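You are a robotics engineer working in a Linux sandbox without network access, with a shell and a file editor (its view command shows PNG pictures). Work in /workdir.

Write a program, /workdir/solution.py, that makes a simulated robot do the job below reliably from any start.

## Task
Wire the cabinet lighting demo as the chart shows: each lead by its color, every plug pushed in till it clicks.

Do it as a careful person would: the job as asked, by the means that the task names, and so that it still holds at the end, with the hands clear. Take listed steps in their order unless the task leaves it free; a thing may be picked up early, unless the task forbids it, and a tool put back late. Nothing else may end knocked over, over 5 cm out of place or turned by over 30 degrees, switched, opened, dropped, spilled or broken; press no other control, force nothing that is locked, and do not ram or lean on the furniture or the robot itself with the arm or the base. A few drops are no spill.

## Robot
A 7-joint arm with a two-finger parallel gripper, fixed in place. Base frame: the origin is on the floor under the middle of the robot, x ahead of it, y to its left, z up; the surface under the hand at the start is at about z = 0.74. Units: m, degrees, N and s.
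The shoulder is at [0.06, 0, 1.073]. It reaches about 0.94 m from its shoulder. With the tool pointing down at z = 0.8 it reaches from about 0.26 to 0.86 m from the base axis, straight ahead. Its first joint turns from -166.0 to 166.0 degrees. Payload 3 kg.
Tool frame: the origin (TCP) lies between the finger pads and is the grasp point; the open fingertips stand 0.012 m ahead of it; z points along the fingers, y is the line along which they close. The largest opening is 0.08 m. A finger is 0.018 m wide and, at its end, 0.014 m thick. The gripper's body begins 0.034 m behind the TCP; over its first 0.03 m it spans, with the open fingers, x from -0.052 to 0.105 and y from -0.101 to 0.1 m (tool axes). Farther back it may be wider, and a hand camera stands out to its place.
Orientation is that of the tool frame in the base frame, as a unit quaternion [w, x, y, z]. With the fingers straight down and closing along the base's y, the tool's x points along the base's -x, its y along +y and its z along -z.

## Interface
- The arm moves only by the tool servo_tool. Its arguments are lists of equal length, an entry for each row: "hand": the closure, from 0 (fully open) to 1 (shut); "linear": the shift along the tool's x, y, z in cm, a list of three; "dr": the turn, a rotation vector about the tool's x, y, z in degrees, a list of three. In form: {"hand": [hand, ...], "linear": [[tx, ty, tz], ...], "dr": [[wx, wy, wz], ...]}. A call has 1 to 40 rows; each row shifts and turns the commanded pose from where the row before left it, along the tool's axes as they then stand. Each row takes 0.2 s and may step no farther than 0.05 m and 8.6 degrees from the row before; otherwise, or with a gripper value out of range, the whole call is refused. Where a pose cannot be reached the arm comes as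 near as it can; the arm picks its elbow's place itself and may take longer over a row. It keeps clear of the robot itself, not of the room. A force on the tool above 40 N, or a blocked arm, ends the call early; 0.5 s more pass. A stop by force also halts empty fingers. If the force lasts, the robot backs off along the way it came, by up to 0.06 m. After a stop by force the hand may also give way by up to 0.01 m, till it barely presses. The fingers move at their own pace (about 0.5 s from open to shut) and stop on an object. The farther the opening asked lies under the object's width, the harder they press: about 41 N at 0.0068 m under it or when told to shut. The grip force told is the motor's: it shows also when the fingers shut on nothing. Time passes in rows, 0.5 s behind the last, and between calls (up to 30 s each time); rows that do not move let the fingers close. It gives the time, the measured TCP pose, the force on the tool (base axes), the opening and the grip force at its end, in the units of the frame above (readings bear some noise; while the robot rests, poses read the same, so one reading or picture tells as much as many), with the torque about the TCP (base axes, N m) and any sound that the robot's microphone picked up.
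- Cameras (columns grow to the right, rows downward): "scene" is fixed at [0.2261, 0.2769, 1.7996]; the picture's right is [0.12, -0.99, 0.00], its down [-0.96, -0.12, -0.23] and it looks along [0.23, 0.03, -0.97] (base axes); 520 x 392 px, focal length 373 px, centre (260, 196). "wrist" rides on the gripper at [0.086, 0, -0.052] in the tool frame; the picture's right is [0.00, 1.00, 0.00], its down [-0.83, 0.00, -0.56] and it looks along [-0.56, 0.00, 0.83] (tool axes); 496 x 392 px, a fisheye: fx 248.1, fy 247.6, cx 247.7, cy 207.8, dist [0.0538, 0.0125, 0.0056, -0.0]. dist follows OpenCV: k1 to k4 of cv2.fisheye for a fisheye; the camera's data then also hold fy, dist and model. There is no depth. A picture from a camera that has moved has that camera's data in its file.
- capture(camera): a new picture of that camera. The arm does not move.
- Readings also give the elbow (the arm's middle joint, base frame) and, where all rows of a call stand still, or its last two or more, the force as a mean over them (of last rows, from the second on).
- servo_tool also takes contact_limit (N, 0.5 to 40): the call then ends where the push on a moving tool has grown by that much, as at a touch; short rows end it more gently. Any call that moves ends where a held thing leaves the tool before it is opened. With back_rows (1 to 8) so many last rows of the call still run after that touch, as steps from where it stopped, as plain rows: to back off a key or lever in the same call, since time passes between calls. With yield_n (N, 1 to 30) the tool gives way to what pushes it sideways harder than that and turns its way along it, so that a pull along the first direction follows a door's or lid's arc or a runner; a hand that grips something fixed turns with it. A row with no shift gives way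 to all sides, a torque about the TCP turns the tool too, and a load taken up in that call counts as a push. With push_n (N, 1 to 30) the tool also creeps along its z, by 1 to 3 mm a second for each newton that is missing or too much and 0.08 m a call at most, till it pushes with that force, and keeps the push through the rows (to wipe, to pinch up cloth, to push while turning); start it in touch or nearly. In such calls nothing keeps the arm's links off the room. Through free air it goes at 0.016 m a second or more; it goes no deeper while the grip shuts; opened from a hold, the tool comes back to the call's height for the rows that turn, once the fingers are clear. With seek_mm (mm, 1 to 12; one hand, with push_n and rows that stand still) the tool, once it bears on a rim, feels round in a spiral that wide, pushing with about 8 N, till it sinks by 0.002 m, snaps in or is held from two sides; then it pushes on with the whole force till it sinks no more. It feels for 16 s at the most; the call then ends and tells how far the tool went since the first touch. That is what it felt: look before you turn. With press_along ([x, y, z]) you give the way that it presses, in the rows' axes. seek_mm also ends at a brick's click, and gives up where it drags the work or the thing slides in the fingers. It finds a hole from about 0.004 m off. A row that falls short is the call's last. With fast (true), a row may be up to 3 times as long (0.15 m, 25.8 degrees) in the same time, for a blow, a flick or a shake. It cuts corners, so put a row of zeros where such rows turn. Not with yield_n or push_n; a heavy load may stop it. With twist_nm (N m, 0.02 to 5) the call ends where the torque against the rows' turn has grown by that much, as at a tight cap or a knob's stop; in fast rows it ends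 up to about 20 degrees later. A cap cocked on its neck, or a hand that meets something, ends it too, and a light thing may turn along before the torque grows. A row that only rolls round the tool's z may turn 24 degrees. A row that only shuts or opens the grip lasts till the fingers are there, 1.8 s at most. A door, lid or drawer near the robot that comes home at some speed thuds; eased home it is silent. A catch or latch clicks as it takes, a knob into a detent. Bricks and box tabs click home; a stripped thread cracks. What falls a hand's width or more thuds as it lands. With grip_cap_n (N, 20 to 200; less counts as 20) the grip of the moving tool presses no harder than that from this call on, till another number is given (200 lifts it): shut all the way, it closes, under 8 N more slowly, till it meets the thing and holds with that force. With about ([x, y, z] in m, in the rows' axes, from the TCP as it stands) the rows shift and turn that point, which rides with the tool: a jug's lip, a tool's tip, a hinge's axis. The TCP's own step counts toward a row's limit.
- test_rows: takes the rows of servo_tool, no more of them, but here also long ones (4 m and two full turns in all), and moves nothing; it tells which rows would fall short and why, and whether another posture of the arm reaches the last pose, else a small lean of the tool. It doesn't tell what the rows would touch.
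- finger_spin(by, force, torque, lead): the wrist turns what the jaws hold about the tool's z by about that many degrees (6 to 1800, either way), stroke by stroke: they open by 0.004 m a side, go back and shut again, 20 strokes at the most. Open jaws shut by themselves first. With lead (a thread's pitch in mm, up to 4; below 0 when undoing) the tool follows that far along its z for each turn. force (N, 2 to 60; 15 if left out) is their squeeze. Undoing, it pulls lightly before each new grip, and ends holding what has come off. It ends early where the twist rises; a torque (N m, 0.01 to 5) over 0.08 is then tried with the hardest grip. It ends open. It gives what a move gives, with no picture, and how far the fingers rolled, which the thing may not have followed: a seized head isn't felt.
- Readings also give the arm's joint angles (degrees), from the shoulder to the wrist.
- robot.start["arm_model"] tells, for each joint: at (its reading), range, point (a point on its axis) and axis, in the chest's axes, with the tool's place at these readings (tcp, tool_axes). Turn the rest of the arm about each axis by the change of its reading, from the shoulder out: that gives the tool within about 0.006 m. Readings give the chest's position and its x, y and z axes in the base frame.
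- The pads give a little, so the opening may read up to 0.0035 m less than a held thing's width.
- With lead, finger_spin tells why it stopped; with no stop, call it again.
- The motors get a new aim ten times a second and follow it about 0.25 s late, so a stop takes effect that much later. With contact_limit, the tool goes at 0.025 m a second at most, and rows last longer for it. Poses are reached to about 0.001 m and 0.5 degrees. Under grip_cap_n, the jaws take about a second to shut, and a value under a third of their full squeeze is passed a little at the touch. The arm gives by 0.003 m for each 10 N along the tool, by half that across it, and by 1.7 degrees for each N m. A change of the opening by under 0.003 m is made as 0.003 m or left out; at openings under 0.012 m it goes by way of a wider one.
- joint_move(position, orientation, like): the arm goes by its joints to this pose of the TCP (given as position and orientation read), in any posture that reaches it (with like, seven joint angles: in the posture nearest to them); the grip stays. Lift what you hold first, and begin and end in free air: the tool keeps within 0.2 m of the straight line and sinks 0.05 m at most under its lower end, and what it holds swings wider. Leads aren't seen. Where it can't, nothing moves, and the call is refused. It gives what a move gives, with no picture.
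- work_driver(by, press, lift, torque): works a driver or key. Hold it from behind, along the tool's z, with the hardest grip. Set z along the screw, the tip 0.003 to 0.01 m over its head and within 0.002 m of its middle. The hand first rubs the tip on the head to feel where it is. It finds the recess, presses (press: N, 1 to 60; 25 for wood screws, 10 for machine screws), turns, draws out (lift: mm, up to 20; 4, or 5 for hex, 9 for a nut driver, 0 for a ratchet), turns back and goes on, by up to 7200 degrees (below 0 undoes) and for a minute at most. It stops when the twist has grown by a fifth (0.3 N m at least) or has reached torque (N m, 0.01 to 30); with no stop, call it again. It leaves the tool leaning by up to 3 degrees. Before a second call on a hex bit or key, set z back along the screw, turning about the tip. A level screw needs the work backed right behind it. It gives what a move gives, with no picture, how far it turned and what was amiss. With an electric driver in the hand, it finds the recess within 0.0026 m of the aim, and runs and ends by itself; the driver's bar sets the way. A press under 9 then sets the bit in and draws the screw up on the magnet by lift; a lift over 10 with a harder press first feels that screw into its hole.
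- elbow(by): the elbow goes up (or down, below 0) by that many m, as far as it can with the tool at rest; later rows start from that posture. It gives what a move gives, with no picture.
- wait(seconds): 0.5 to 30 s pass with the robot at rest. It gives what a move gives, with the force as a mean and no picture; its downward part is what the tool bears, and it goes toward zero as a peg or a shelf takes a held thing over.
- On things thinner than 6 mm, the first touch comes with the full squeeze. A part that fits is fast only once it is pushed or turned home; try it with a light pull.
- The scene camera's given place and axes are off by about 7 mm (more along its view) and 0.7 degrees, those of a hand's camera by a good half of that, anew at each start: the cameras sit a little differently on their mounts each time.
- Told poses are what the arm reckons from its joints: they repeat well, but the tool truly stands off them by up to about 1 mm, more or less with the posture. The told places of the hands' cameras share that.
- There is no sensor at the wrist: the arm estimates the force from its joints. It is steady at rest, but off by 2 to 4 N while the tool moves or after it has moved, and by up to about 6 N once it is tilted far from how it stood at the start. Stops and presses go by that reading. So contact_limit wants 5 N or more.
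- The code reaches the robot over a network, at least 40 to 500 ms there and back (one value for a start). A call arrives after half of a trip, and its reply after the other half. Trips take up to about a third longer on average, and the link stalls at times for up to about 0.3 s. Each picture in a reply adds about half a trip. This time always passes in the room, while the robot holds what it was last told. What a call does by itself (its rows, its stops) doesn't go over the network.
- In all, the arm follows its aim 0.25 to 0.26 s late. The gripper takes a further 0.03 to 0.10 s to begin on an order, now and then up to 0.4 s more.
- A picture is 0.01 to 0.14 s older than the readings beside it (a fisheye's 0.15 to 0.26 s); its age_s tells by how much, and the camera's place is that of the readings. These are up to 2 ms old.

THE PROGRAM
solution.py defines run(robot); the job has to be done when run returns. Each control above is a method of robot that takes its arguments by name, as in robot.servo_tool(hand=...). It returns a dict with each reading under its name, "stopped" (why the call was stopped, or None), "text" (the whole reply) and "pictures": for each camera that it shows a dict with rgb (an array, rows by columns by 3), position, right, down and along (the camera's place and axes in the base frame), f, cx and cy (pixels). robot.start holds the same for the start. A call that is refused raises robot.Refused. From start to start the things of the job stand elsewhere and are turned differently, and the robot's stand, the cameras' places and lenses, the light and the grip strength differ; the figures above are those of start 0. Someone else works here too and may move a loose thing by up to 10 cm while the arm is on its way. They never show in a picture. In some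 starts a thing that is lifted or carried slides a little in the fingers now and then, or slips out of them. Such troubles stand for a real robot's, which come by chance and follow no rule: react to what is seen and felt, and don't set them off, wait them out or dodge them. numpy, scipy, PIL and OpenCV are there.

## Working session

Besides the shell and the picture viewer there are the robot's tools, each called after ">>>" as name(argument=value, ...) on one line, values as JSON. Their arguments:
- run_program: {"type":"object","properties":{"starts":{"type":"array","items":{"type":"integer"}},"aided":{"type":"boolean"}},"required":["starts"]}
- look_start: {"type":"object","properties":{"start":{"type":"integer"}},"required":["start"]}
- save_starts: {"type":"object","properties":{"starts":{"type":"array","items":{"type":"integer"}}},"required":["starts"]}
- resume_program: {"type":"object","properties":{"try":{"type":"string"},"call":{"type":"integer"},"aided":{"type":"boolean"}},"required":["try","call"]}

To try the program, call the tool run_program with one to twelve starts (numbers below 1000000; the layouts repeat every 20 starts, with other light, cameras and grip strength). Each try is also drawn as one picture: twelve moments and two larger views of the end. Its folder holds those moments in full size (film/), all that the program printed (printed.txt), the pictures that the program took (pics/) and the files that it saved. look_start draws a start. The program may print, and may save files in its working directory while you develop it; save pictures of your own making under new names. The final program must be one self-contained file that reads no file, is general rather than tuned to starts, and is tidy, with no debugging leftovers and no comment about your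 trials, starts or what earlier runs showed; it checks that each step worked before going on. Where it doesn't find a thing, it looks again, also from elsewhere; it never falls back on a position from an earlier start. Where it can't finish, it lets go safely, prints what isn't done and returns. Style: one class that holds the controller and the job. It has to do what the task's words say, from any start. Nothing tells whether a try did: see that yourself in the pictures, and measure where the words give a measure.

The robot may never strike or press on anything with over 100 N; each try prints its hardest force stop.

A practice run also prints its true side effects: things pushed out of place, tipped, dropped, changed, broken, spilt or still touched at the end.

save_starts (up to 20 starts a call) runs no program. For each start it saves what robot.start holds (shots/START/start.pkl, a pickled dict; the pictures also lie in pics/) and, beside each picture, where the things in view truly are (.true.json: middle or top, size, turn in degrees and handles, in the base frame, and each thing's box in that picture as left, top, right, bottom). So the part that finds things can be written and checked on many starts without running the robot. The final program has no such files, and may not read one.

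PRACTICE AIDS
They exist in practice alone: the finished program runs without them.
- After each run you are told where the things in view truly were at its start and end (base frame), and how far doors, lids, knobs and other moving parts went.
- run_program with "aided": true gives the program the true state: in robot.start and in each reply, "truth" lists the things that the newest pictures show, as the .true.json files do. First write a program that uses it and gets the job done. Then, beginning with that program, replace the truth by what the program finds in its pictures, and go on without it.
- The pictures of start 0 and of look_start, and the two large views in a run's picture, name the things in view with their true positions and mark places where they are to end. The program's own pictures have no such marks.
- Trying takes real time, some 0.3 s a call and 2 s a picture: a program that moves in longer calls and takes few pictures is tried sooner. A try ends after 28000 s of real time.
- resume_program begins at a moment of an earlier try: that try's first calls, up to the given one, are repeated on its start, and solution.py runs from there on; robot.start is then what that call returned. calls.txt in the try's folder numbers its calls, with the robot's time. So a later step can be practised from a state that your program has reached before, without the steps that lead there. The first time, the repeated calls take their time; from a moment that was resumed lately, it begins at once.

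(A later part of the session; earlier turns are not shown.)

```bash
cd /workdir; cat src/00_head.py src/10_arm.py
```

```text
"""Wires the cabinet lighting demo: six leads, twelve plugs, each pushed in till it clicks.

Places are given in the base frame, or in the frame of the row of devices: s runs along the
row from the driver's left end, n into the devices from their fronts, h up from the table.
A plug's frame has its origin in the middle of the body, x toward the pin and z up.
"""
from collections import Counter
from itertools import product
from types import SimpleNamespace

import cv2
import numpy as np
from scipy.optimize import least_squares
from scipy.spatial.transform import Rotation

UP = np.array([0.0, 0.0, 1.0])
TABLE_Z = 0.74
TABLE_FRONT = -0.26

# The demo: driver, sensor, dimmer, splitter and lights, as (least, most) corners in s, n, h.
DEVICES = np.array([[(0.000, 0, 0), (0.100, 0.06, 0.07)], [(0.135, 0, 0), (0.195, 0.06, 0.07)],
                    [(0.230, 0, 0), (0.380, 0.06, 0.07)], [(0.417, 0, 0), (0.605, 0.06, 0.07)],
                    [(0.641, 0, 0), (0.831, 0.11, 0.08)]])
CABINET = np.array([(0.641, 0.011, 0.0), (0.831, 0.11, 0.24)])
CHART_ROOM = np.array([(-0.1, 0.065, 0.0), (0.85, 0.5, 0.34)])
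SOCKET_S = np.array([0.070, 0.165, 0.258, 0.305, 0.352, 0.444, 0.488, 0.532, 0.576, 0.680, 0.735, 0.790])
SOCKET_H = 0.030
SOCKET_NAMES = ("driver OUT", "sensor OUT", "dimmer DOOR", "dimmer IN", "dimmer OUT", "splitter IN",
                "splitter A", "splitter B", "splitter C", "lights SPOT", "lights SHELF", "lights PLINTH")

# The leads: hue ranges in degrees, and the plug's measures.
HUES = {"red": (-25, 13), "orange": (13, 37), "yellow": (37, 66), "green": (100, 152),
        "blue": (195, 243), "purple": (250, 305)}
WOOD_HUE = 42  # The cabinet's; a plug that is seen at a glancing angle mirrors it.
BODY = np.array([0.014, 0.006, 0.006])
EDGE_RADIUS = 0.0015
CORD_LENGTH = 0.33
CORD_STEP = 0.004
SLACK = 0.2  # How far a plug may be taken from its partner without dragging it along.
CORD_PULL = 9
PUSH = 22

# The hand without its fingers, as boxes in the tool frame.
HAND = np.array([[(-0.021, -0.103, -0.06), (0.021, 0.103, -0.033)],
                 [(-0.032, -0.103, -0.145), (0.032, 0.103, -0.06)],
                 [(-0.053, -0.017, -0.088), (-0.030, 0.017, -0.049)],
                 [(0.076, -0.013, -0.080), (0.098, 0.013, -0.045)],
                 [(0.098, -0.013, -0.080), (0.110, 0.013, -0.058)],
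                 [(-0.046, -0.046, -0.29), (0.046, 0.046, -0.10)]])


class Trouble(Exception):
    """A step did not go as it should."""


class Wiring:
    """The arm's controller, its eyes and the job."""

    def __init__(self, robot):
        self.robot = robot
        self.clicks = 0
        self.take(robot.start)
        model, chest = robot.start["arm_model"], np.array(robot.start["chest position"])
        self.joint_zero = np.radians(model["at"])
        self.joint_range = np.radians(model["range"])
        self.joint_points = np.array(model["point"]) + chest
        self.joint_axes = self.unit(np.array(model["axis"]))
        self.tcp_zero = np.array(model["tcp"]) + chest
        self.axes_zero = Rotation.from_matrix(np.array(model["tool_axes"]).T).as_matrix()
        self.hand_points = np.vstack([self.box_edges(*box) for box in HAND])
        self.opening = self.width
        self.mount = np.zeros(6)
        self.white = np.ones(3)
        self.origin, self.row = None, None
        self.sockets = None
        self.wanted = None
        self.plugged, self.doubtful, self.clicked = set(), set(), set()
        self.loose = {colour: [] for colour in HUES}
        self.lies_under = {}
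        self.blocked = []
        self.shifts, self.tows, self.setbacks = Counter(), Counter(), Counter()

    # ---------------------------------------------------------------- geometry

    @staticmethod
    def unit(v):
        return v / np.maximum(np.linalg.norm(v, axis=-1, keepdims=True), 1e-12)

    @staticmethod
    def turn(rotvec):
        return Rotation.from_rotvec(rotvec).as_matrix()

    @staticmethod
    def rotvec(matrix):
        return Rotation.from_matrix(matrix).as_rotvec()

    @staticmethod
    def box_edges(low, high, step=0.01):
        """Points along the twelve edges of a box."""
        points = []
        for axis in range(3):
            line = np.linspace(low[axis], high[axis], int((high[axis] - low[axis]) / step) + 2)
            points += product(*[line if k == axis else (low[k], high[k]) for k in range(3)])
        return np.unique(np.array(points), axis=0)

    def set_row(self, origin, heading):
        ahead = np.array([np.cos(heading), np.sin(heading), 0.0])
        self.origin = np.array(origin, float)
        self.row = np.array([np.cross(ahead, UP), ahead, UP]).T

    def world(self, place):
        return self.origin + np.asarray(place, float) @ self.row.T

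    def local(self, point):
        return (np.asarray(point, float) - self.origin) @ self.row

    def heading(self, degrees):
        """The level direction that many degrees to the left of straight into the devices."""
        return self.turn(np.radians(degrees) * UP) @ self.row[:, 1]

    def bearing(self, direction):
        s, n, _ = direction @ self.row
        return np.degrees(np.arctan2(-s, n))

    def hand_axes(self, ahead, tilt):
        """Tool axes with the camera behind and the fingers swung by tilt degrees toward ahead."""
        sin, cos = np.sin(np.radians(tilt)), np.cos(np.radians(tilt))
        side = self.unit(np.cross(UP, ahead))
        above = np.cross(ahead, side)
        return np.array([-cos * ahead - sin * above, side, sin * ahead - cos * above]).T

    @staticmethod
    def finger_boxes(opening):
        boxes = []
        for inner, outer, back, front in ((0, 0.015, -0.012, 0.012), (0.008, 0.028, -0.034, -0.010)):
            inner, outer = opening / 2 + inner, opening / 2 + outer
            boxes += [((-0.0095, inner, back), (0.0095, outer, front)),
                      ((-0.0095, -outer, back), (0.0095, -inner, front))]
        return boxes

    def clearance(self, position, axes, opening):
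        """The least distance from the hand to the devices and the plugs that are in."""
        fingers = [self.box_edges(*box) for box in self.finger_boxes(opening)]
        points = self.local(position + np.vstack([self.hand_points] + fingers) @ axes.T)
        plugs = [np.array([(-0.007, -0.04, 0), (0.007, 0, 0.037)]) + (SOCKET_S[k], 0, 0) for k in self.plugged]
        boxes = np.array([*DEVICES, CABINET, CHART_ROOM, *plugs])
        gaps = np.maximum(boxes[:, None, 0] - points, points - boxes[:, None, 1])
        return np.linalg.norm(np.maximum(gaps, 0), axis=-1).min()

    # ---------------------------------------------------------------- the arm

    def forward(self, joints):
        """The tool's position, its axes and the Jacobian at these joint angles."""
        axes, shift = np.eye(3), np.zeros(3)
        points, spins = [], []
        turns = self.turn(self.joint_axes * (joints - self.joint_zero)[:, None])
        for point, axis, turn in zip(self.joint_points, self.joint_axes, turns):
            points.append(axes @ point + shift)
            spins.append(axes @ axis)
            shift = shift + axes @ (point - turn @ point)
            axes = axes @ turn
        position = axes @ self.tcp_zero + shift
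        jacobian = np.vstack([np.cross(spins, position - np.array(points)).T, np.array(spins).T])
        return position, axes @ self.axes_zero, jacobian

    def solve(self, position, axes, joints, ease=False):
        """Joint angles for a pose, from a guess; with ease, the elbow also seeks its best place."""
        low, high = self.joint_range.T
        for _ in range(60):
            at, frame, jacobian = self.forward(joints)
            error = np.r_[position - at, self.rotvec(axes @ frame.T)]
            step = jacobian.T @ np.linalg.solve(jacobian @ jacobian.T + 1e-4 * np.eye(6), error)
            if ease:
                pull = -joints * (0, 0, 1, 0, 1, 0, 0)
                pull += 4 * (np.maximum(low + 0.4 - joints, 0) - np.maximum(joints - high + 0.4, 0))
                free = np.linalg.svd(jacobian)[2][-1]
                step += 0.4 * free * (free @ pull)
            joints = np.clip(joints + step * min(1, 0.3 / (np.abs(step).max() + 1e-9)), low, high)
            if np.abs(step).max() < 1e-3:
                break
        return joints if np.linalg.norm(error) < 2e-3 else None

    def margin(self, joints):
        """Degrees to the nearest end of a joint; the elbow ends where the arm is stretched."""
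        low, high = self.joint_range.T
        return np.degrees(min((joints - low).min(), (high - joints).min(), joints[3] - 0.45))

    def posture(self, position, axes):
        """An easy posture for a pose, or None if it is out of comfortable reach."""
        azimuth = np.arctan2(position[1], position[0] - self.joint_points[0, 0])
        twist = (np.arctan2(axes[0, 1], -axes[1, 1]) + 2 * np.pi - azimuth) % (2 * np.pi) - np.pi
        roll = -twist if -twist < self.joint_range[6, 1] else -twist - 2 * np.pi
        joints = self.solve(position, axes, np.array([azimuth, 0.4, 0, 2.0, 0, 0.4, roll]), ease=True)
        return joints if joints is not None and self.margin(joints) > 6 else None

    def take(self, reply):
        w, x, y, z = reply["orientation"]
        self.position = np.array(reply["position"])
        self.axes = Rotation.from_quat([x, y, z, w]).as_matrix()
        self.joints = np.radians(reply["joint angles"])
        self.width = reply["grip_width"]
        self.clicks += any(sound in str(reply.get("heard")) for sound in ("snap", "click"))
        return reply

    def between(self, start, end, share):
        return (start[0] + share * (end[0] - start[0]),
                start[1] @ self.turn(share * self.rotvec(start[1].T @ end[1])))

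    def servo(self, shifts, turns, **options):
        closure = float(np.clip(1 - self.opening / 0.08, 0, 1))
        return self.take(self.robot.servo_tool(
            hand=[closure] * len(shifts), linear=(100 * np.array(shifts, float)).tolist(),
            dr=np.degrees(np.array(turns, float)).tolist(), **options))

    def slide(self, position, axes=None, step=0.02, **options):
        """Moves the tool on a straight line; tells whether it got there without a stop."""
        axes = self.axes if axes is None else axes
        shift, turn = self.axes.T @ (position - self.position), self.rotvec(self.axes.T @ axes)
        rows = int(np.clip(np.ceil(max(np.linalg.norm(shift) / step, np.linalg.norm(turn) / 0.08)), 1, 39))
        shifts = [self.turn(-turn * k / rows) @ shift / rows for k in range(rows)]
        reply = self.servo(shifts + [np.zeros(3)], [turn / rows] * rows + [np.zeros(3)], **options)
        return not reply["stopped"] and np.linalg.norm(self.position - position) < 0.006

    def grip(self, opening):
        """Sets the fingers; if they graze the table and stop, the hand goes a little higher and they go on."""
        self.opening = opening
        if self.servo(np.zeros((2, 3)), np.zeros((2, 3)))["stopped"]:
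            self.slide(self.position + 0.0007 * UP)
            self.servo(np.zeros((2, 3)), np.zeros((2, 3)))

    def swing(self, position, axes, joints, stray):
        """Goes to a posture by joint moves, so short that the tool stays near the straight line."""
        start, end, first = self.forward(self.joints)[:2], (position, axes), self.joints
        for parts in (1, 2, 3, 4, 6, 8, 12):
            poses = [self.between(start, end, k / parts) for k in range(1, parts + 1)]
            path = [first] + [self.solve(*pose, first + (joints - first) * (k + 1) / parts)
                              for k, pose in enumerate(poses)]
            if any(q is None for q in path):
                continue
            off = 0
            for k in range(parts):
                at, frame, _ = self.forward((path[k] + path[k + 1]) / 2)
                due, due_frame = self.between(start, end, (k + 0.5) / parts)
                off = max(off, np.linalg.norm(at - due) + 0.1 * np.linalg.norm(self.rotvec(frame.T @ due_frame)))
            if off < stray:
                break
        else:
            raise Trouble("the arm finds no way there")
        for (at, frame), like in zip(poses, path[1:]):
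            x, y, z, w = Rotation.from_matrix(frame).as_quat().tolist()
            reply = self.take(self.robot.joint_move(position=at.tolist(), orientation=[w, x, y, z],
                                                    like=np.degrees(like).tolist()))
            if reply["stopped"]:
                raise Trouble("the arm was stopped on its way")

    def route(self, position, axes):
        """Poses that lead the hand there on straight lines, round the devices where they are in the way."""
        start, end = (self.position, self.axes), (position, axes)
        for back, lift in ((0, 0), (0.04, 0.01), (0.08, 0.02), (0.04, 0.08), (0.14, 0.08), (0.08, 0.25)):
            middle = self.between(start, end, 0.5)
            middle = (middle[0] + self.row @ (0, -back, lift), middle[1])
            room = [self.clearance(*self.between(*leg, share), self.opening)
                    for leg in ((start, middle), (middle, end)) for share in np.linspace(0, 1, 8)]
            if min(room) >= min(0.015, 0.7 * room[0], 0.7 * room[-1]) and self.posture(*middle) is not None:
                return [middle, end] if back else [end], np.median(room)
        raise Trouble("the hand finds no free way")

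    def travel(self, position, axes):
        """Takes the empty hand to a pose in free air."""
        if self.posture(position, axes) is None:
            raise Trouble("a pose is out of reach")
        poses, room = self.route(position, axes)
        low = min(self.position[2], position[2]) - self.origin[2] - 0.04
        for pose in poses:
            self.swing(*pose, self.posture(*pose), np.clip(min(room, low) / 3, 0.004, 0.03))

    def carry(self, position, axes):
        """Takes a held thing to a pose, stopping if its cord catches; the elbow is set right on the way."""
        for end in self.route(position, axes)[0]:
            start = (self.position, self.axes)
            way = max(np.linalg.norm(end[0] - start[0]) / 0.09, np.linalg.norm(self.rotvec(start[1].T @ end[1])) / 0.35)
            for share in np.linspace(0, 1, int(way) + 2)[1:]:
                if not self.slide(*self.between(start, end, share), step=0.005, contact_limit=CORD_PULL):
                    raise Trouble("the plug was stopped on its way")
                easy = self.posture(self.position, self.axes)
                if easy is not None and np.abs(easy - self.joints).max() > 0.35:
                    self.swing(self.position, self.axes, easy, 0.003)

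    def first_pose(self, poses, room=0.012):
        """The first of these poses that is free and in reach."""
        for pose in poses:
            if self.clearance(*pose, self.opening) > room and self.posture(*pose) is not None:
                return pose
        raise Trouble("there is no place to look from")
```

```bash
cd /workdir; cat src/60_job.py
```

```text
    # ---------------------------------------------------------------- finding the leads

    def free_sockets(self, colour):
        return [k for k in range(12) if self.wanted[k] == colour and k not in self.plugged]

    def look_down(self, point, height=0.15):
        """A picture from above that shows the point and the cord behind it."""
        s, n, _ = self.local(point)
        self.travel(*self.first_pose(
            [(self.world((s, min(n + 0.005, -0.03) - back, height)), self.hand_axes(self.heading(0), tilt))
             for back in (0, 0.025, 0.05, 0.09) for tilt in (-12, 0, 10, 20)], room=0.02))
        view = self.look()
        view.aim = point
        return view

    def scan(self, shift=0.0, n=-0.13):
        """Looks along the whole table and notes where the loose plugs lie."""
        places = np.linspace(0.06, 0.76, 4) + shift
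        if self.local(self.position)[0] > places.mean():
            places = places[::-1]
        views = [self.look_down(self.world((s, n, 0)), 0.18) for s in places]
        for colour in HUES:
            plugs = [plug for view in views if self.free_sockets(colour) for plug in self.loose_plugs(view, colour)]
            self.loose[colour] = []
            for plug in sorted(plugs, key=lambda plug: -plug.fit - plug.score):
                if all(np.linalg.norm(plug.centre - other) > 0.018 for other in self.loose[colour]):
                    self.loose[colour].append(plug.centre)
            del self.loose[colour][len(self.free_sockets(colour)):]

    def find_lead(self, colour):
        """The lead's loose plugs from left to right, seen afresh, and the picture."""
        count = len(self.free_sockets(colour))
        for search in (None, (0, -0.13), (0.05, -0.2), (-0.08, -0.08)):
            if search:
                self.scan(*search)
            if self.loose[colour]:
                view = self.look_down(np.mean(self.loose[colour], 0))
                plugs = sorted(self.loose_plugs(view, colour), key=lambda plug: -plug.fit - plug.score)[:count]
                if len(plugs) == count or (plugs and search):
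                    self.loose[colour] = [plug.centre for plug in plugs]
                    return sorted(plugs, key=lambda plug: self.local(plug.centre)[0]), view
        raise Trouble(f"no loose {colour} plug is to be seen")

    def close_look(self, colour, plug, behind=0.0):
        """Studies a plug in a new picture from above it, or from that far behind it."""
        view = self.look_down(plug.centre - behind * plug.axes[:, 0])
        for other in self.loose_plugs(view, colour):
            if np.linalg.norm(other.centre - plug.centre) < 0.02:
                return self.study(view, colour, other)
        raise Trouble(f"the {colour} plug is no longer where it lay")

    # ---------------------------------------------------------------- moving a plug

    def grasp_pose(self, plug, tilt, back=0.005, swivel=0, lift=0.0018):
        """The tool's pose for a grasp that far behind the body's middle, the fingertips lift above its underside."""
        ahead = self.unit(plug.axes[:, 0] * (1, 1, 0))
        axes = self.hand_axes(self.turn(np.radians(swivel) * UP) @ ahead, tilt)
        position = plug.centre - back * ahead
        rest = max(plug.centre[2] - BODY[2], self.origin[2])
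        position[2] = rest + lift - 0.012 * axes[2, 2] + 0.009 * abs(axes[2, 0])
        return position, axes

    def can_lower(self, pose, opening):
        position, axes = pose
        return (min(self.clearance(position + h * UP, axes, opening) for h in (0, 0.025, 0.05)) > 0.004
                and all(self.posture(position + h * UP, axes) is not None for h in (0, 0.05)))

    def plan_grasp(self, end, socket):
        """The best grasp that is free, in reach and lets the hand get to the socket; None if there is none."""
        tilts = (20, 25) if socket is not None and SOCKET_S[socket] > DEVICES[-1, 0, 0] else (15, 20, 10, 25, 5)
        plans = []
        for (rank, tilt), back, gap, swivel in product(enumerate(tilts), (0.005, 0.009, 0.002, 0.013),
                                                       (0.026, 0.019), (0, -12, 12, -25, 25)):
            pose, opening = self.grasp_pose(end.plug, tilt, back, swivel), gap + 0.0004 * abs(swivel)
            clutter = self.clutter(end, pose, opening)
            cost = clutter / 6 + 0.3 * rank + 200 * abs(back - 0.005) + 1.5 * (gap < 0.02) + abs(swivel) / 8
            plans.append(SimpleNamespace(cost=cost, clutter=clutter, pose=pose, tilt=tilt, back=back,
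                                         swivel=swivel, opening=opening))
        return next((plan for plan in sorted(plans, key=lambda plan: plan.cost)
                     if self.can_lower(plan.pose, plan.opening)), None)

    def shut_at(self, position, axes, short):
        """Lowers the fingers to a pose, or to within short of it, and shuts them; if they catch, they open wider."""
        for wider in (0.008, None):
            if self.slide(position + 0.014 * UP, axes, step=0.005, contact_limit=7):
                self.slide(position, axes, step=0.0015, contact_limit=5)
            if self.position[2] < position[2] + short:
                return self.grip(0)
            self.slide(position + 0.025 * UP, axes, step=0.005)
            if wider and self.clearance(position, axes, self.opening + wider) > 0.003:
                self.grip(self.opening + wider)
        self.blocked.append(position)
        raise Trouble("the fingers met something on their way down")

    def grasp(self, end, plan, widest=0.0125):
        """Takes hold of the plug; gives its pose in the tool frame."""
        self.grip(plan.opening)
        self.travel(plan.pose[0] + 0.05 * UP, plan.pose[1])
        plug = self.fit_plug([end.view, self.look()], end.colour, end.plug, (0.004, 0.004, 0.003, 0.05, 0.08, 0.15))
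        if plug.fit < 0.3:
            raise Trouble(f"the {end.colour} plug is no longer where it lay")
        position, axes = self.grasp_pose(plug, plan.tilt, plan.back, plan.swivel)
        self.shut_at(position, axes, 0.004)
        if not 0.0095 < self.width < widest:
            self.blocked.append(position)
            raise Trouble(f"the fingers did not get the {end.colour} plug by its sides")
        return SimpleNamespace(centre=(plug.centre - self.position) @ self.axes * (1, 0, 1),
                               axes=self.hand_axes(np.array([1.0, 0, 0]), plan.tilt).T)

    def pick(self, end, plan):
        """Lifts the plug, after drawing its nose out from under any cord; gives its pose in the tool frame."""
        held = self.grasp(end, plan)
        back = self.position - 0.035 * end.plug.axes[:, 0] + 0.002 * UP
        if end.nose_covered and self.can_lower((back, self.axes), self.width):
            self.slide(back, step=0.005, contact_limit=CORD_PULL)
        if not self.slide(self.position + 0.042 * UP, step=0.005, contact_limit=CORD_PULL):
            raise Trouble(f"the {end.colour} plug did not come up")
        return held

    def tool_for(self, held, centre, ahead):
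        """The tool's pose that puts the held plug there."""
        axes = self.plug_at(centre, ahead).axes @ held.axes.T
        return centre - axes @ held.centre, axes

    def lay_aside(self, end, plan, s):
        """Lays the plug on a free spot near s, pointing at the devices."""
        spots = []
        for shift, n in product(np.arange(-0.02, 0.021, 0.01), np.arange(-0.16, -0.06, 0.01)):
            plug = self.plug_at(self.world((s + shift, n, BODY[2])), self.heading(0))
            pose = self.grasp_pose(plug, plan.tilt)
            spots.append((self.clutter(end, pose, 0.034) / 6 + 50 * abs(shift) + 30 * abs(n + 0.1), plug, pose))
        plug = next((plug for _, plug, pose in sorted(spots, key=lambda spot: spot[0]) if self.can_lower(pose, 0.026)), None)
        if plug is None:
            raise Trouble("there is no spot to lay the plug")
        position, axes = self.tool_for(self.pick(end, plan), plug.centre, plug.axes[:, 0])
        self.carry(position + 0.04 * UP, axes)
        self.slide(position + 0.001 * UP, step=0.004, contact_limit=6)
        self.let_go()
        self.note_move(end, plug.centre)

    def note_move(self, end, place=None):
        others = [point for point in self.loose[end.colour] if np.linalg.norm(point - end.plug.centre) > 0.02]
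        self.loose[end.colour] = others + ([] if place is None else [place])
        self.blocked = []

    def plan_tow(self, end):
        """Where to take the cord and how to pull it so that the plug comes to lie free; None if there is no way."""
        covered = max(end.covers.values(), default=-8)
        fixed = [self.sockets[k] - 0.035 * self.row[:, 1] for k in self.plugged if self.wanted[k] == end.colour]
        pulls = []
        for k in range(max(covered + 5, 4), len(end.cord) - 2, 2):
            spot, ahead = end.cord[k], self.unit(end.cord[k - 2] - end.cord[k + 2])
            pose = self.grasp_pose(self.plug_at(spot, ahead), 0, back=0, lift=0.001)
            if self.local(spot)[1] < TABLE_FRONT + 0.015:
                break
            clutter = self.clutter(end, pose, 0.016, tread=1)
            for angle, far in product(range(-60, 61, 20), np.arange(0.03, 0.125, 0.015)):
                pull = -far * self.turn(np.radians(angle) * UP) @ ahead
                if any(np.linalg.norm(spot + pull - point) > CORD_LENGTH - k * CORD_STEP - 0.05 for point in fixed):
                    continue
                track = np.vstack([end.plug.centre, end.cord[:k], np.linspace(spot, spot + pull, int(far / CORD_STEP))])
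                gone = max(int(far / CORD_STEP) - 4, 2)
                plug = self.plug_at(track[gone] * (1, 1, 0) + end.plug.centre[2] * UP, self.unit(
                    (track[gone - 2] - track[gone + 4]) * (1, 1, 0)))
                n = self.local(plug.centre)[1]
                if gone > covered + 6 and TABLE_FRONT + 0.035 < n < -0.06:
                    rest = self.clutter(end, self.grasp_pose(plug, 15, back=0), 0.03) / 6
                    cost = (clutter / 3 + 0.1 * k + rest + 30 * far + abs(angle) / 40
                            + (self.bearing(plug.axes[:, 0]) / 45) ** 2)
                    pulls.append(SimpleNamespace(cost=cost, clutter=clutter, pose=pose, pull=pull, place=plug.centre))
        return next((tow for tow in sorted(pulls, key=lambda tow: tow.cost)[:60]
                     if self.can_lower(tow.pose, 0.016) and self.can_lower((tow.pose[0] + tow.pull, tow.pose[1]), 0.016)), None)

    def tow(self, end, plan):
        """Draws a plug out from under other cords by its own."""
        position, axes = plan.pose
        self.grip(0.016)
        self.travel(position + 0.04 * UP, axes)
        self.shut_at(position, axes, 0.0015)
        if not 0.0004 < self.width < 0.005:
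            self.blocked.append(position)
            raise Trouble(f"the fingers did not get the {end.colour} cord")
        self.slide(position + 0.003 * UP, axes, step=0.002)
        self.slide(self.position + plan.pull, step=0.005, contact_limit=CORD_PULL)
        self.let_go()
        self.note_move(end, plan.place)

    def let_go(self):
        """Sets down what the fingers hold, unless it is in a socket, and takes the hand away."""
        s, n, h = self.local(self.position)
        if self.opening == 0 and self.width > 0.0004 and h > 0.022 and n < -0.034:
            self.slide(self.world((s, min(n, -0.085), h)), step=0.005, contact_limit=CORD_PULL)
            self.slide(self.position - (h - 0.017) * UP, step=0.004, contact_limit=6)
        self.withdraw()

    def withdraw(self):
        """Opens the fingers and takes the hand up, and back as far as it takes to be clear of the devices."""
        self.grip(self.opening or self.width + 0.013)
        rise = max(0.075 - self.local(self.position)[2], 0)
        for back in np.arange(0, 0.09, 0.01):
            position = self.position + self.row @ (0, -back, rise)
            if self.clearance(position, self.axes, self.opening) > 0.015:
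                break
        self.slide(position, step=0.01)

    # ---------------------------------------------------------------- plugging it in

    def check_hold(self, colour, held):
        """Measures how the plug now sits in the fingers."""
        view = self.look()
        if self.width < 0.009:
            raise Trouble(f"the {colour} plug slipped out of the fingers")
        guess = SimpleNamespace(centre=self.position + self.axes @ held.centre, axes=self.axes @ held.axes)
        plug = self.fit_plug([view], colour, guess, (0.001, 0.001, 0.002, 0.01, 0.06, 0.01), held=True)
        return SimpleNamespace(centre=(plug.centre - self.position) @ self.axes, axes=self.axes.T @ plug.axes,
                               fit=plug.fit)

    def line_up(self, held, socket, gap):
        """The tool's pose that puts the held plug on the socket's axis, that far from home."""
        return self.tool_for(held, self.seated(socket).centre - gap * self.row[:, 1], self.row[:, 1])

    def push(self, far):
        """Pushes the held plug straight on by that much, or till it bears hard."""
        self.slide(self.position + (far + 0.007) * self.row[:, 1], step=0.0008, contact_limit=PUSH)

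    def seek(self, wide):
        """Feels for the hole with the pin, in a spiral that many millimetres wide, and pushes."""
        self.servo(np.zeros((3, 3)), np.zeros((3, 3)), push_n=PUSH, seek_mm=wide,
                   press_along=(self.axes.T @ self.row[:, 1]).tolist())

    def draw_out(self):
        """Takes the held plug straight back out of its socket."""
        n = self.local(self.position)[1]
        self.slide(self.position - (n + 0.043) * self.row[:, 1], step=0.003, contact_limit=PUSH)

    def insert(self, colour, held, socket):
        """Sets the pin into the socket and pushes till it clicks; a plug that jams is drawn out and set anew."""
        for wide in (0, 4, 7):
            self.slide(*self.line_up(held, socket, 0.025), step=0.005, contact_limit=CORD_PULL)
            held, clicks = self.check_hold(colour, held), self.clicks
            home, axes = self.line_up(held, socket, 0)

            def gap():
                return (home - self.position) @ self.row[:, 1]

            self.slide(home - 0.014 * self.row[:, 1], axes, step=0.003, contact_limit=CORD_PULL)
            if not wide:
                self.slide(home - 0.005 * self.row[:, 1], axes, step=0.001, contact_limit=7)
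            if gap() > 0.008:
                self.seek(wide or 3)
            if self.clicks == clicks and gap() < 0.008:
                self.push(gap())
            if self.clicks > clicks:
                self.plugged.add(socket)
                return self.withdraw()
            self.draw_out()
        raise Trouble(f"the {colour} plug did not click in {SOCKET_NAMES[socket]}")

    def look_at_sockets(self, sockets):
        return self.look_down(self.sockets[sockets].mean(0) - 0.05 * self.row[:, 1], 0.12)

    def seating(self, view, socket):
        """The plug that stands in a socket, with how far it is out; None if there is none."""
        home, into = self.seated(socket).centre, self.row[:, 1]
        plugs = [self.fit_plug([view], self.wanted[socket], self.plug_at(home - out * into, into),
                               (0.004, 0.001, 0.0005, 0.05, 0.05, 0.1)) for out in (0, 0.004, 0.008)]
        plug = max(plugs, key=lambda plug: plug.fit)
        plug.out = (home - plug.centre) @ into
        return plug if plug.fit > 0.35 and plug.out < 0.011 else None

    def reseat(self, colour, socket):
        """Looks whether a plug sticks in the socket; if so, pushes it home, or else puts it in anew."""
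        view = self.look_at_sockets([socket])
        self.doubtful.remove(socket)
        plug = self.seating(view, socket)
        if plug is None:
            return
        end = self.study(view, colour, plug)
        plan = self.plan_grasp(end, socket)
        if plan is None:
            raise Trouble(f"the {colour} plug can't be taken in {SOCKET_NAMES[socket]}")
        held, clicks = self.grasp(end, plan, widest=0.017), self.clicks
        self.push(plug.out)
        if self.clicks > clicks or (socket in self.clicked and plug.out < 0.004):
            self.plugged.add(socket)
            return self.withdraw()
        self.draw_out()
        self.insert(colour, held, socket)

    def inspect(self):
        """Looks whether every plug is still home, and again from elsewhere at one that doesn't seem to be."""
        def home(view, socket):
            plug = self.seating(view, socket)
            return plug is not None and plug.out < 0.0012 + 0.001 * self.setbacks[None]

        for group in np.array_split(np.arange(12), 4)[::-1 if self.local(self.position)[0] > 0.4 else 1]:
            view = self.look_at_sockets(group)
            for socket in group.tolist():
                if not home(view, socket) and not home(self.look_at_sockets([socket]), socket):
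                    self.plugged.remove(socket)
                    self.doubtful.add(socket)
                    self.clicked.add(socket)
        if len(self.plugged) < 12:
            raise Trouble("a plug is no longer home")

    # ---------------------------------------------------------------- the job

    def next_move(self, colour, plugs):
        """Which plug to move, and its socket or else where along the row to lay it, so that the lead doesn't twist."""
        sockets = self.free_sockets(colour)
        if len(plugs) == 1:
            return plugs[0], min(sockets, key=lambda k: np.linalg.norm(self.sockets[k] - plugs[0].centre)), None
        (left, right), (a, b) = (self.local(plug.centre)[0] for plug in plugs), SOCKET_S[sockets]
        moves = [(np.linalg.norm(plugs[1 - k].centre - self.seated(sockets[k]).centre), plugs[k], sockets[k])
                 for k, untwisted in enumerate((a < right - 0.02, b > left + 0.02)) if untwisted]
        drag, plug, socket = min(moves, key=lambda move: move[0])
        if drag < SLACK or len(moves) == 2 or self.shifts[colour] >= 3:
            return plug, socket, None
        if a >= right - 0.02:
            return (plugs[1], None, min(a + 0.07, left + SLACK)) if right - left < 0.16 else (plugs[0], None, right - 0.06)
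        return (plugs[0], None, max(b - 0.07, right - SLACK)) if right - left < 0.16 else (plugs[1], None, left + 0.06)

    def next_lead(self):
        """The lead to work on: one that is begun, else the one that will lie over the fewest loose plugs."""
        def cost(colour):
            a, b = (SOCKET_S[k] for k in range(12) if self.wanted[k] == colour)
            under = sum(a - 0.02 < self.local(point)[0] < b + 0.02
                        for name, points in self.loose.items() if name != colour for point in points)
            begun = len(self.free_sockets(colour)) == 1 or self.shifts[colour] > 0
            waits = sum(bool(self.free_sockets(name)) and colour not in self.lies_under.get(name, ())
                        for name in self.lies_under.get(colour, ()))
            return self.setbacks[colour] // 2, not begun, waits, under / (b - a)

        return min((colour for colour in HUES if self.free_sockets(colour)), key=cost, default=None)

    def work_on(self, colour):
        """One step on a lead: a plug goes into its socket, is laid nearer to it or is drawn free."""
        for socket in self.doubtful.intersection(self.free_sockets(colour)):
            return self.reseat(colour, socket)
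        plugs, view = self.find_lead(colour)
        if colour not in self.lies_under:
            self.lies_under[colour] = {name for plug in plugs for name in self.study(view, colour, plug).covers}
            if self.next_lead() != colour:
                return
        plug, socket, s = self.next_move(colour, plugs)
        in_full_view = np.linalg.norm((plug.centre - view.aim)[:2]) < 0.06
        end = self.study(view, colour, plug) if in_full_view else self.close_look(colour, plug)
        plan = self.plan_grasp(end, socket)
        pinned = any(len(self.free_sockets(name)) < 2 for name in end.covers)
        if (plan is None or plan.clutter > 30 or pinned) and self.tows[colour] < 3 + self.setbacks[colour]:
            tow = self.plan_tow(end if len(end.cord) > 25 else self.close_look(colour, end.plug, 0.06))
            if tow is not None and tow.clutter > 45 * (1 + self.setbacks[colour] // 2):
                raise Trouble(f"there is no room yet to take the {colour} cord")
            if tow is not None:
                self.tows[colour] += 1
                return self.tow(end, tow)
        if plan is None:
            raise Trouble(f"the {colour} plug can't be taken where it lies")
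        if socket is None:
            self.shifts[colour] += 1
            return self.lay_aside(end, plan, s)
        held = self.pick(end, plan)
        position, axes = self.line_up(held, socket, 0.035)
        self.carry(position + 0.018 * UP, axes)
        self.insert(colour, held, socket)
        self.note_move(end)

    def wire(self):
        self.scan()
        while sum(self.setbacks.values()) < 30:
            colour = self.next_lead()
            try:
                if colour is None:
                    return self.inspect()
                self.work_on(colour)
            except (Trouble, self.robot.Refused) as trouble:
                print(f"Trying again: {trouble}.")
                self.setbacks[colour] += 1
                self.doubtful.update(self.free_sockets(colour))
                self.let_go()
        raise Trouble("there were too many setbacks")

    def run(self):
        try:
            self.find_row()
            self.read_chart()
            self.survey()
            self.wire()
            print("All twelve plugs clicked in as the chart shows and are still home.")
        except (Trouble, self.robot.Refused) as trouble:
            missing = [name for k, name in enumerate(SOCKET_NAMES) if k not in self.plugged]
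            print(f"Stopped: {trouble}. Not done: {', '.join(missing) or 'the last check'}.")
            if self.origin is not None:
                self.let_go()
```

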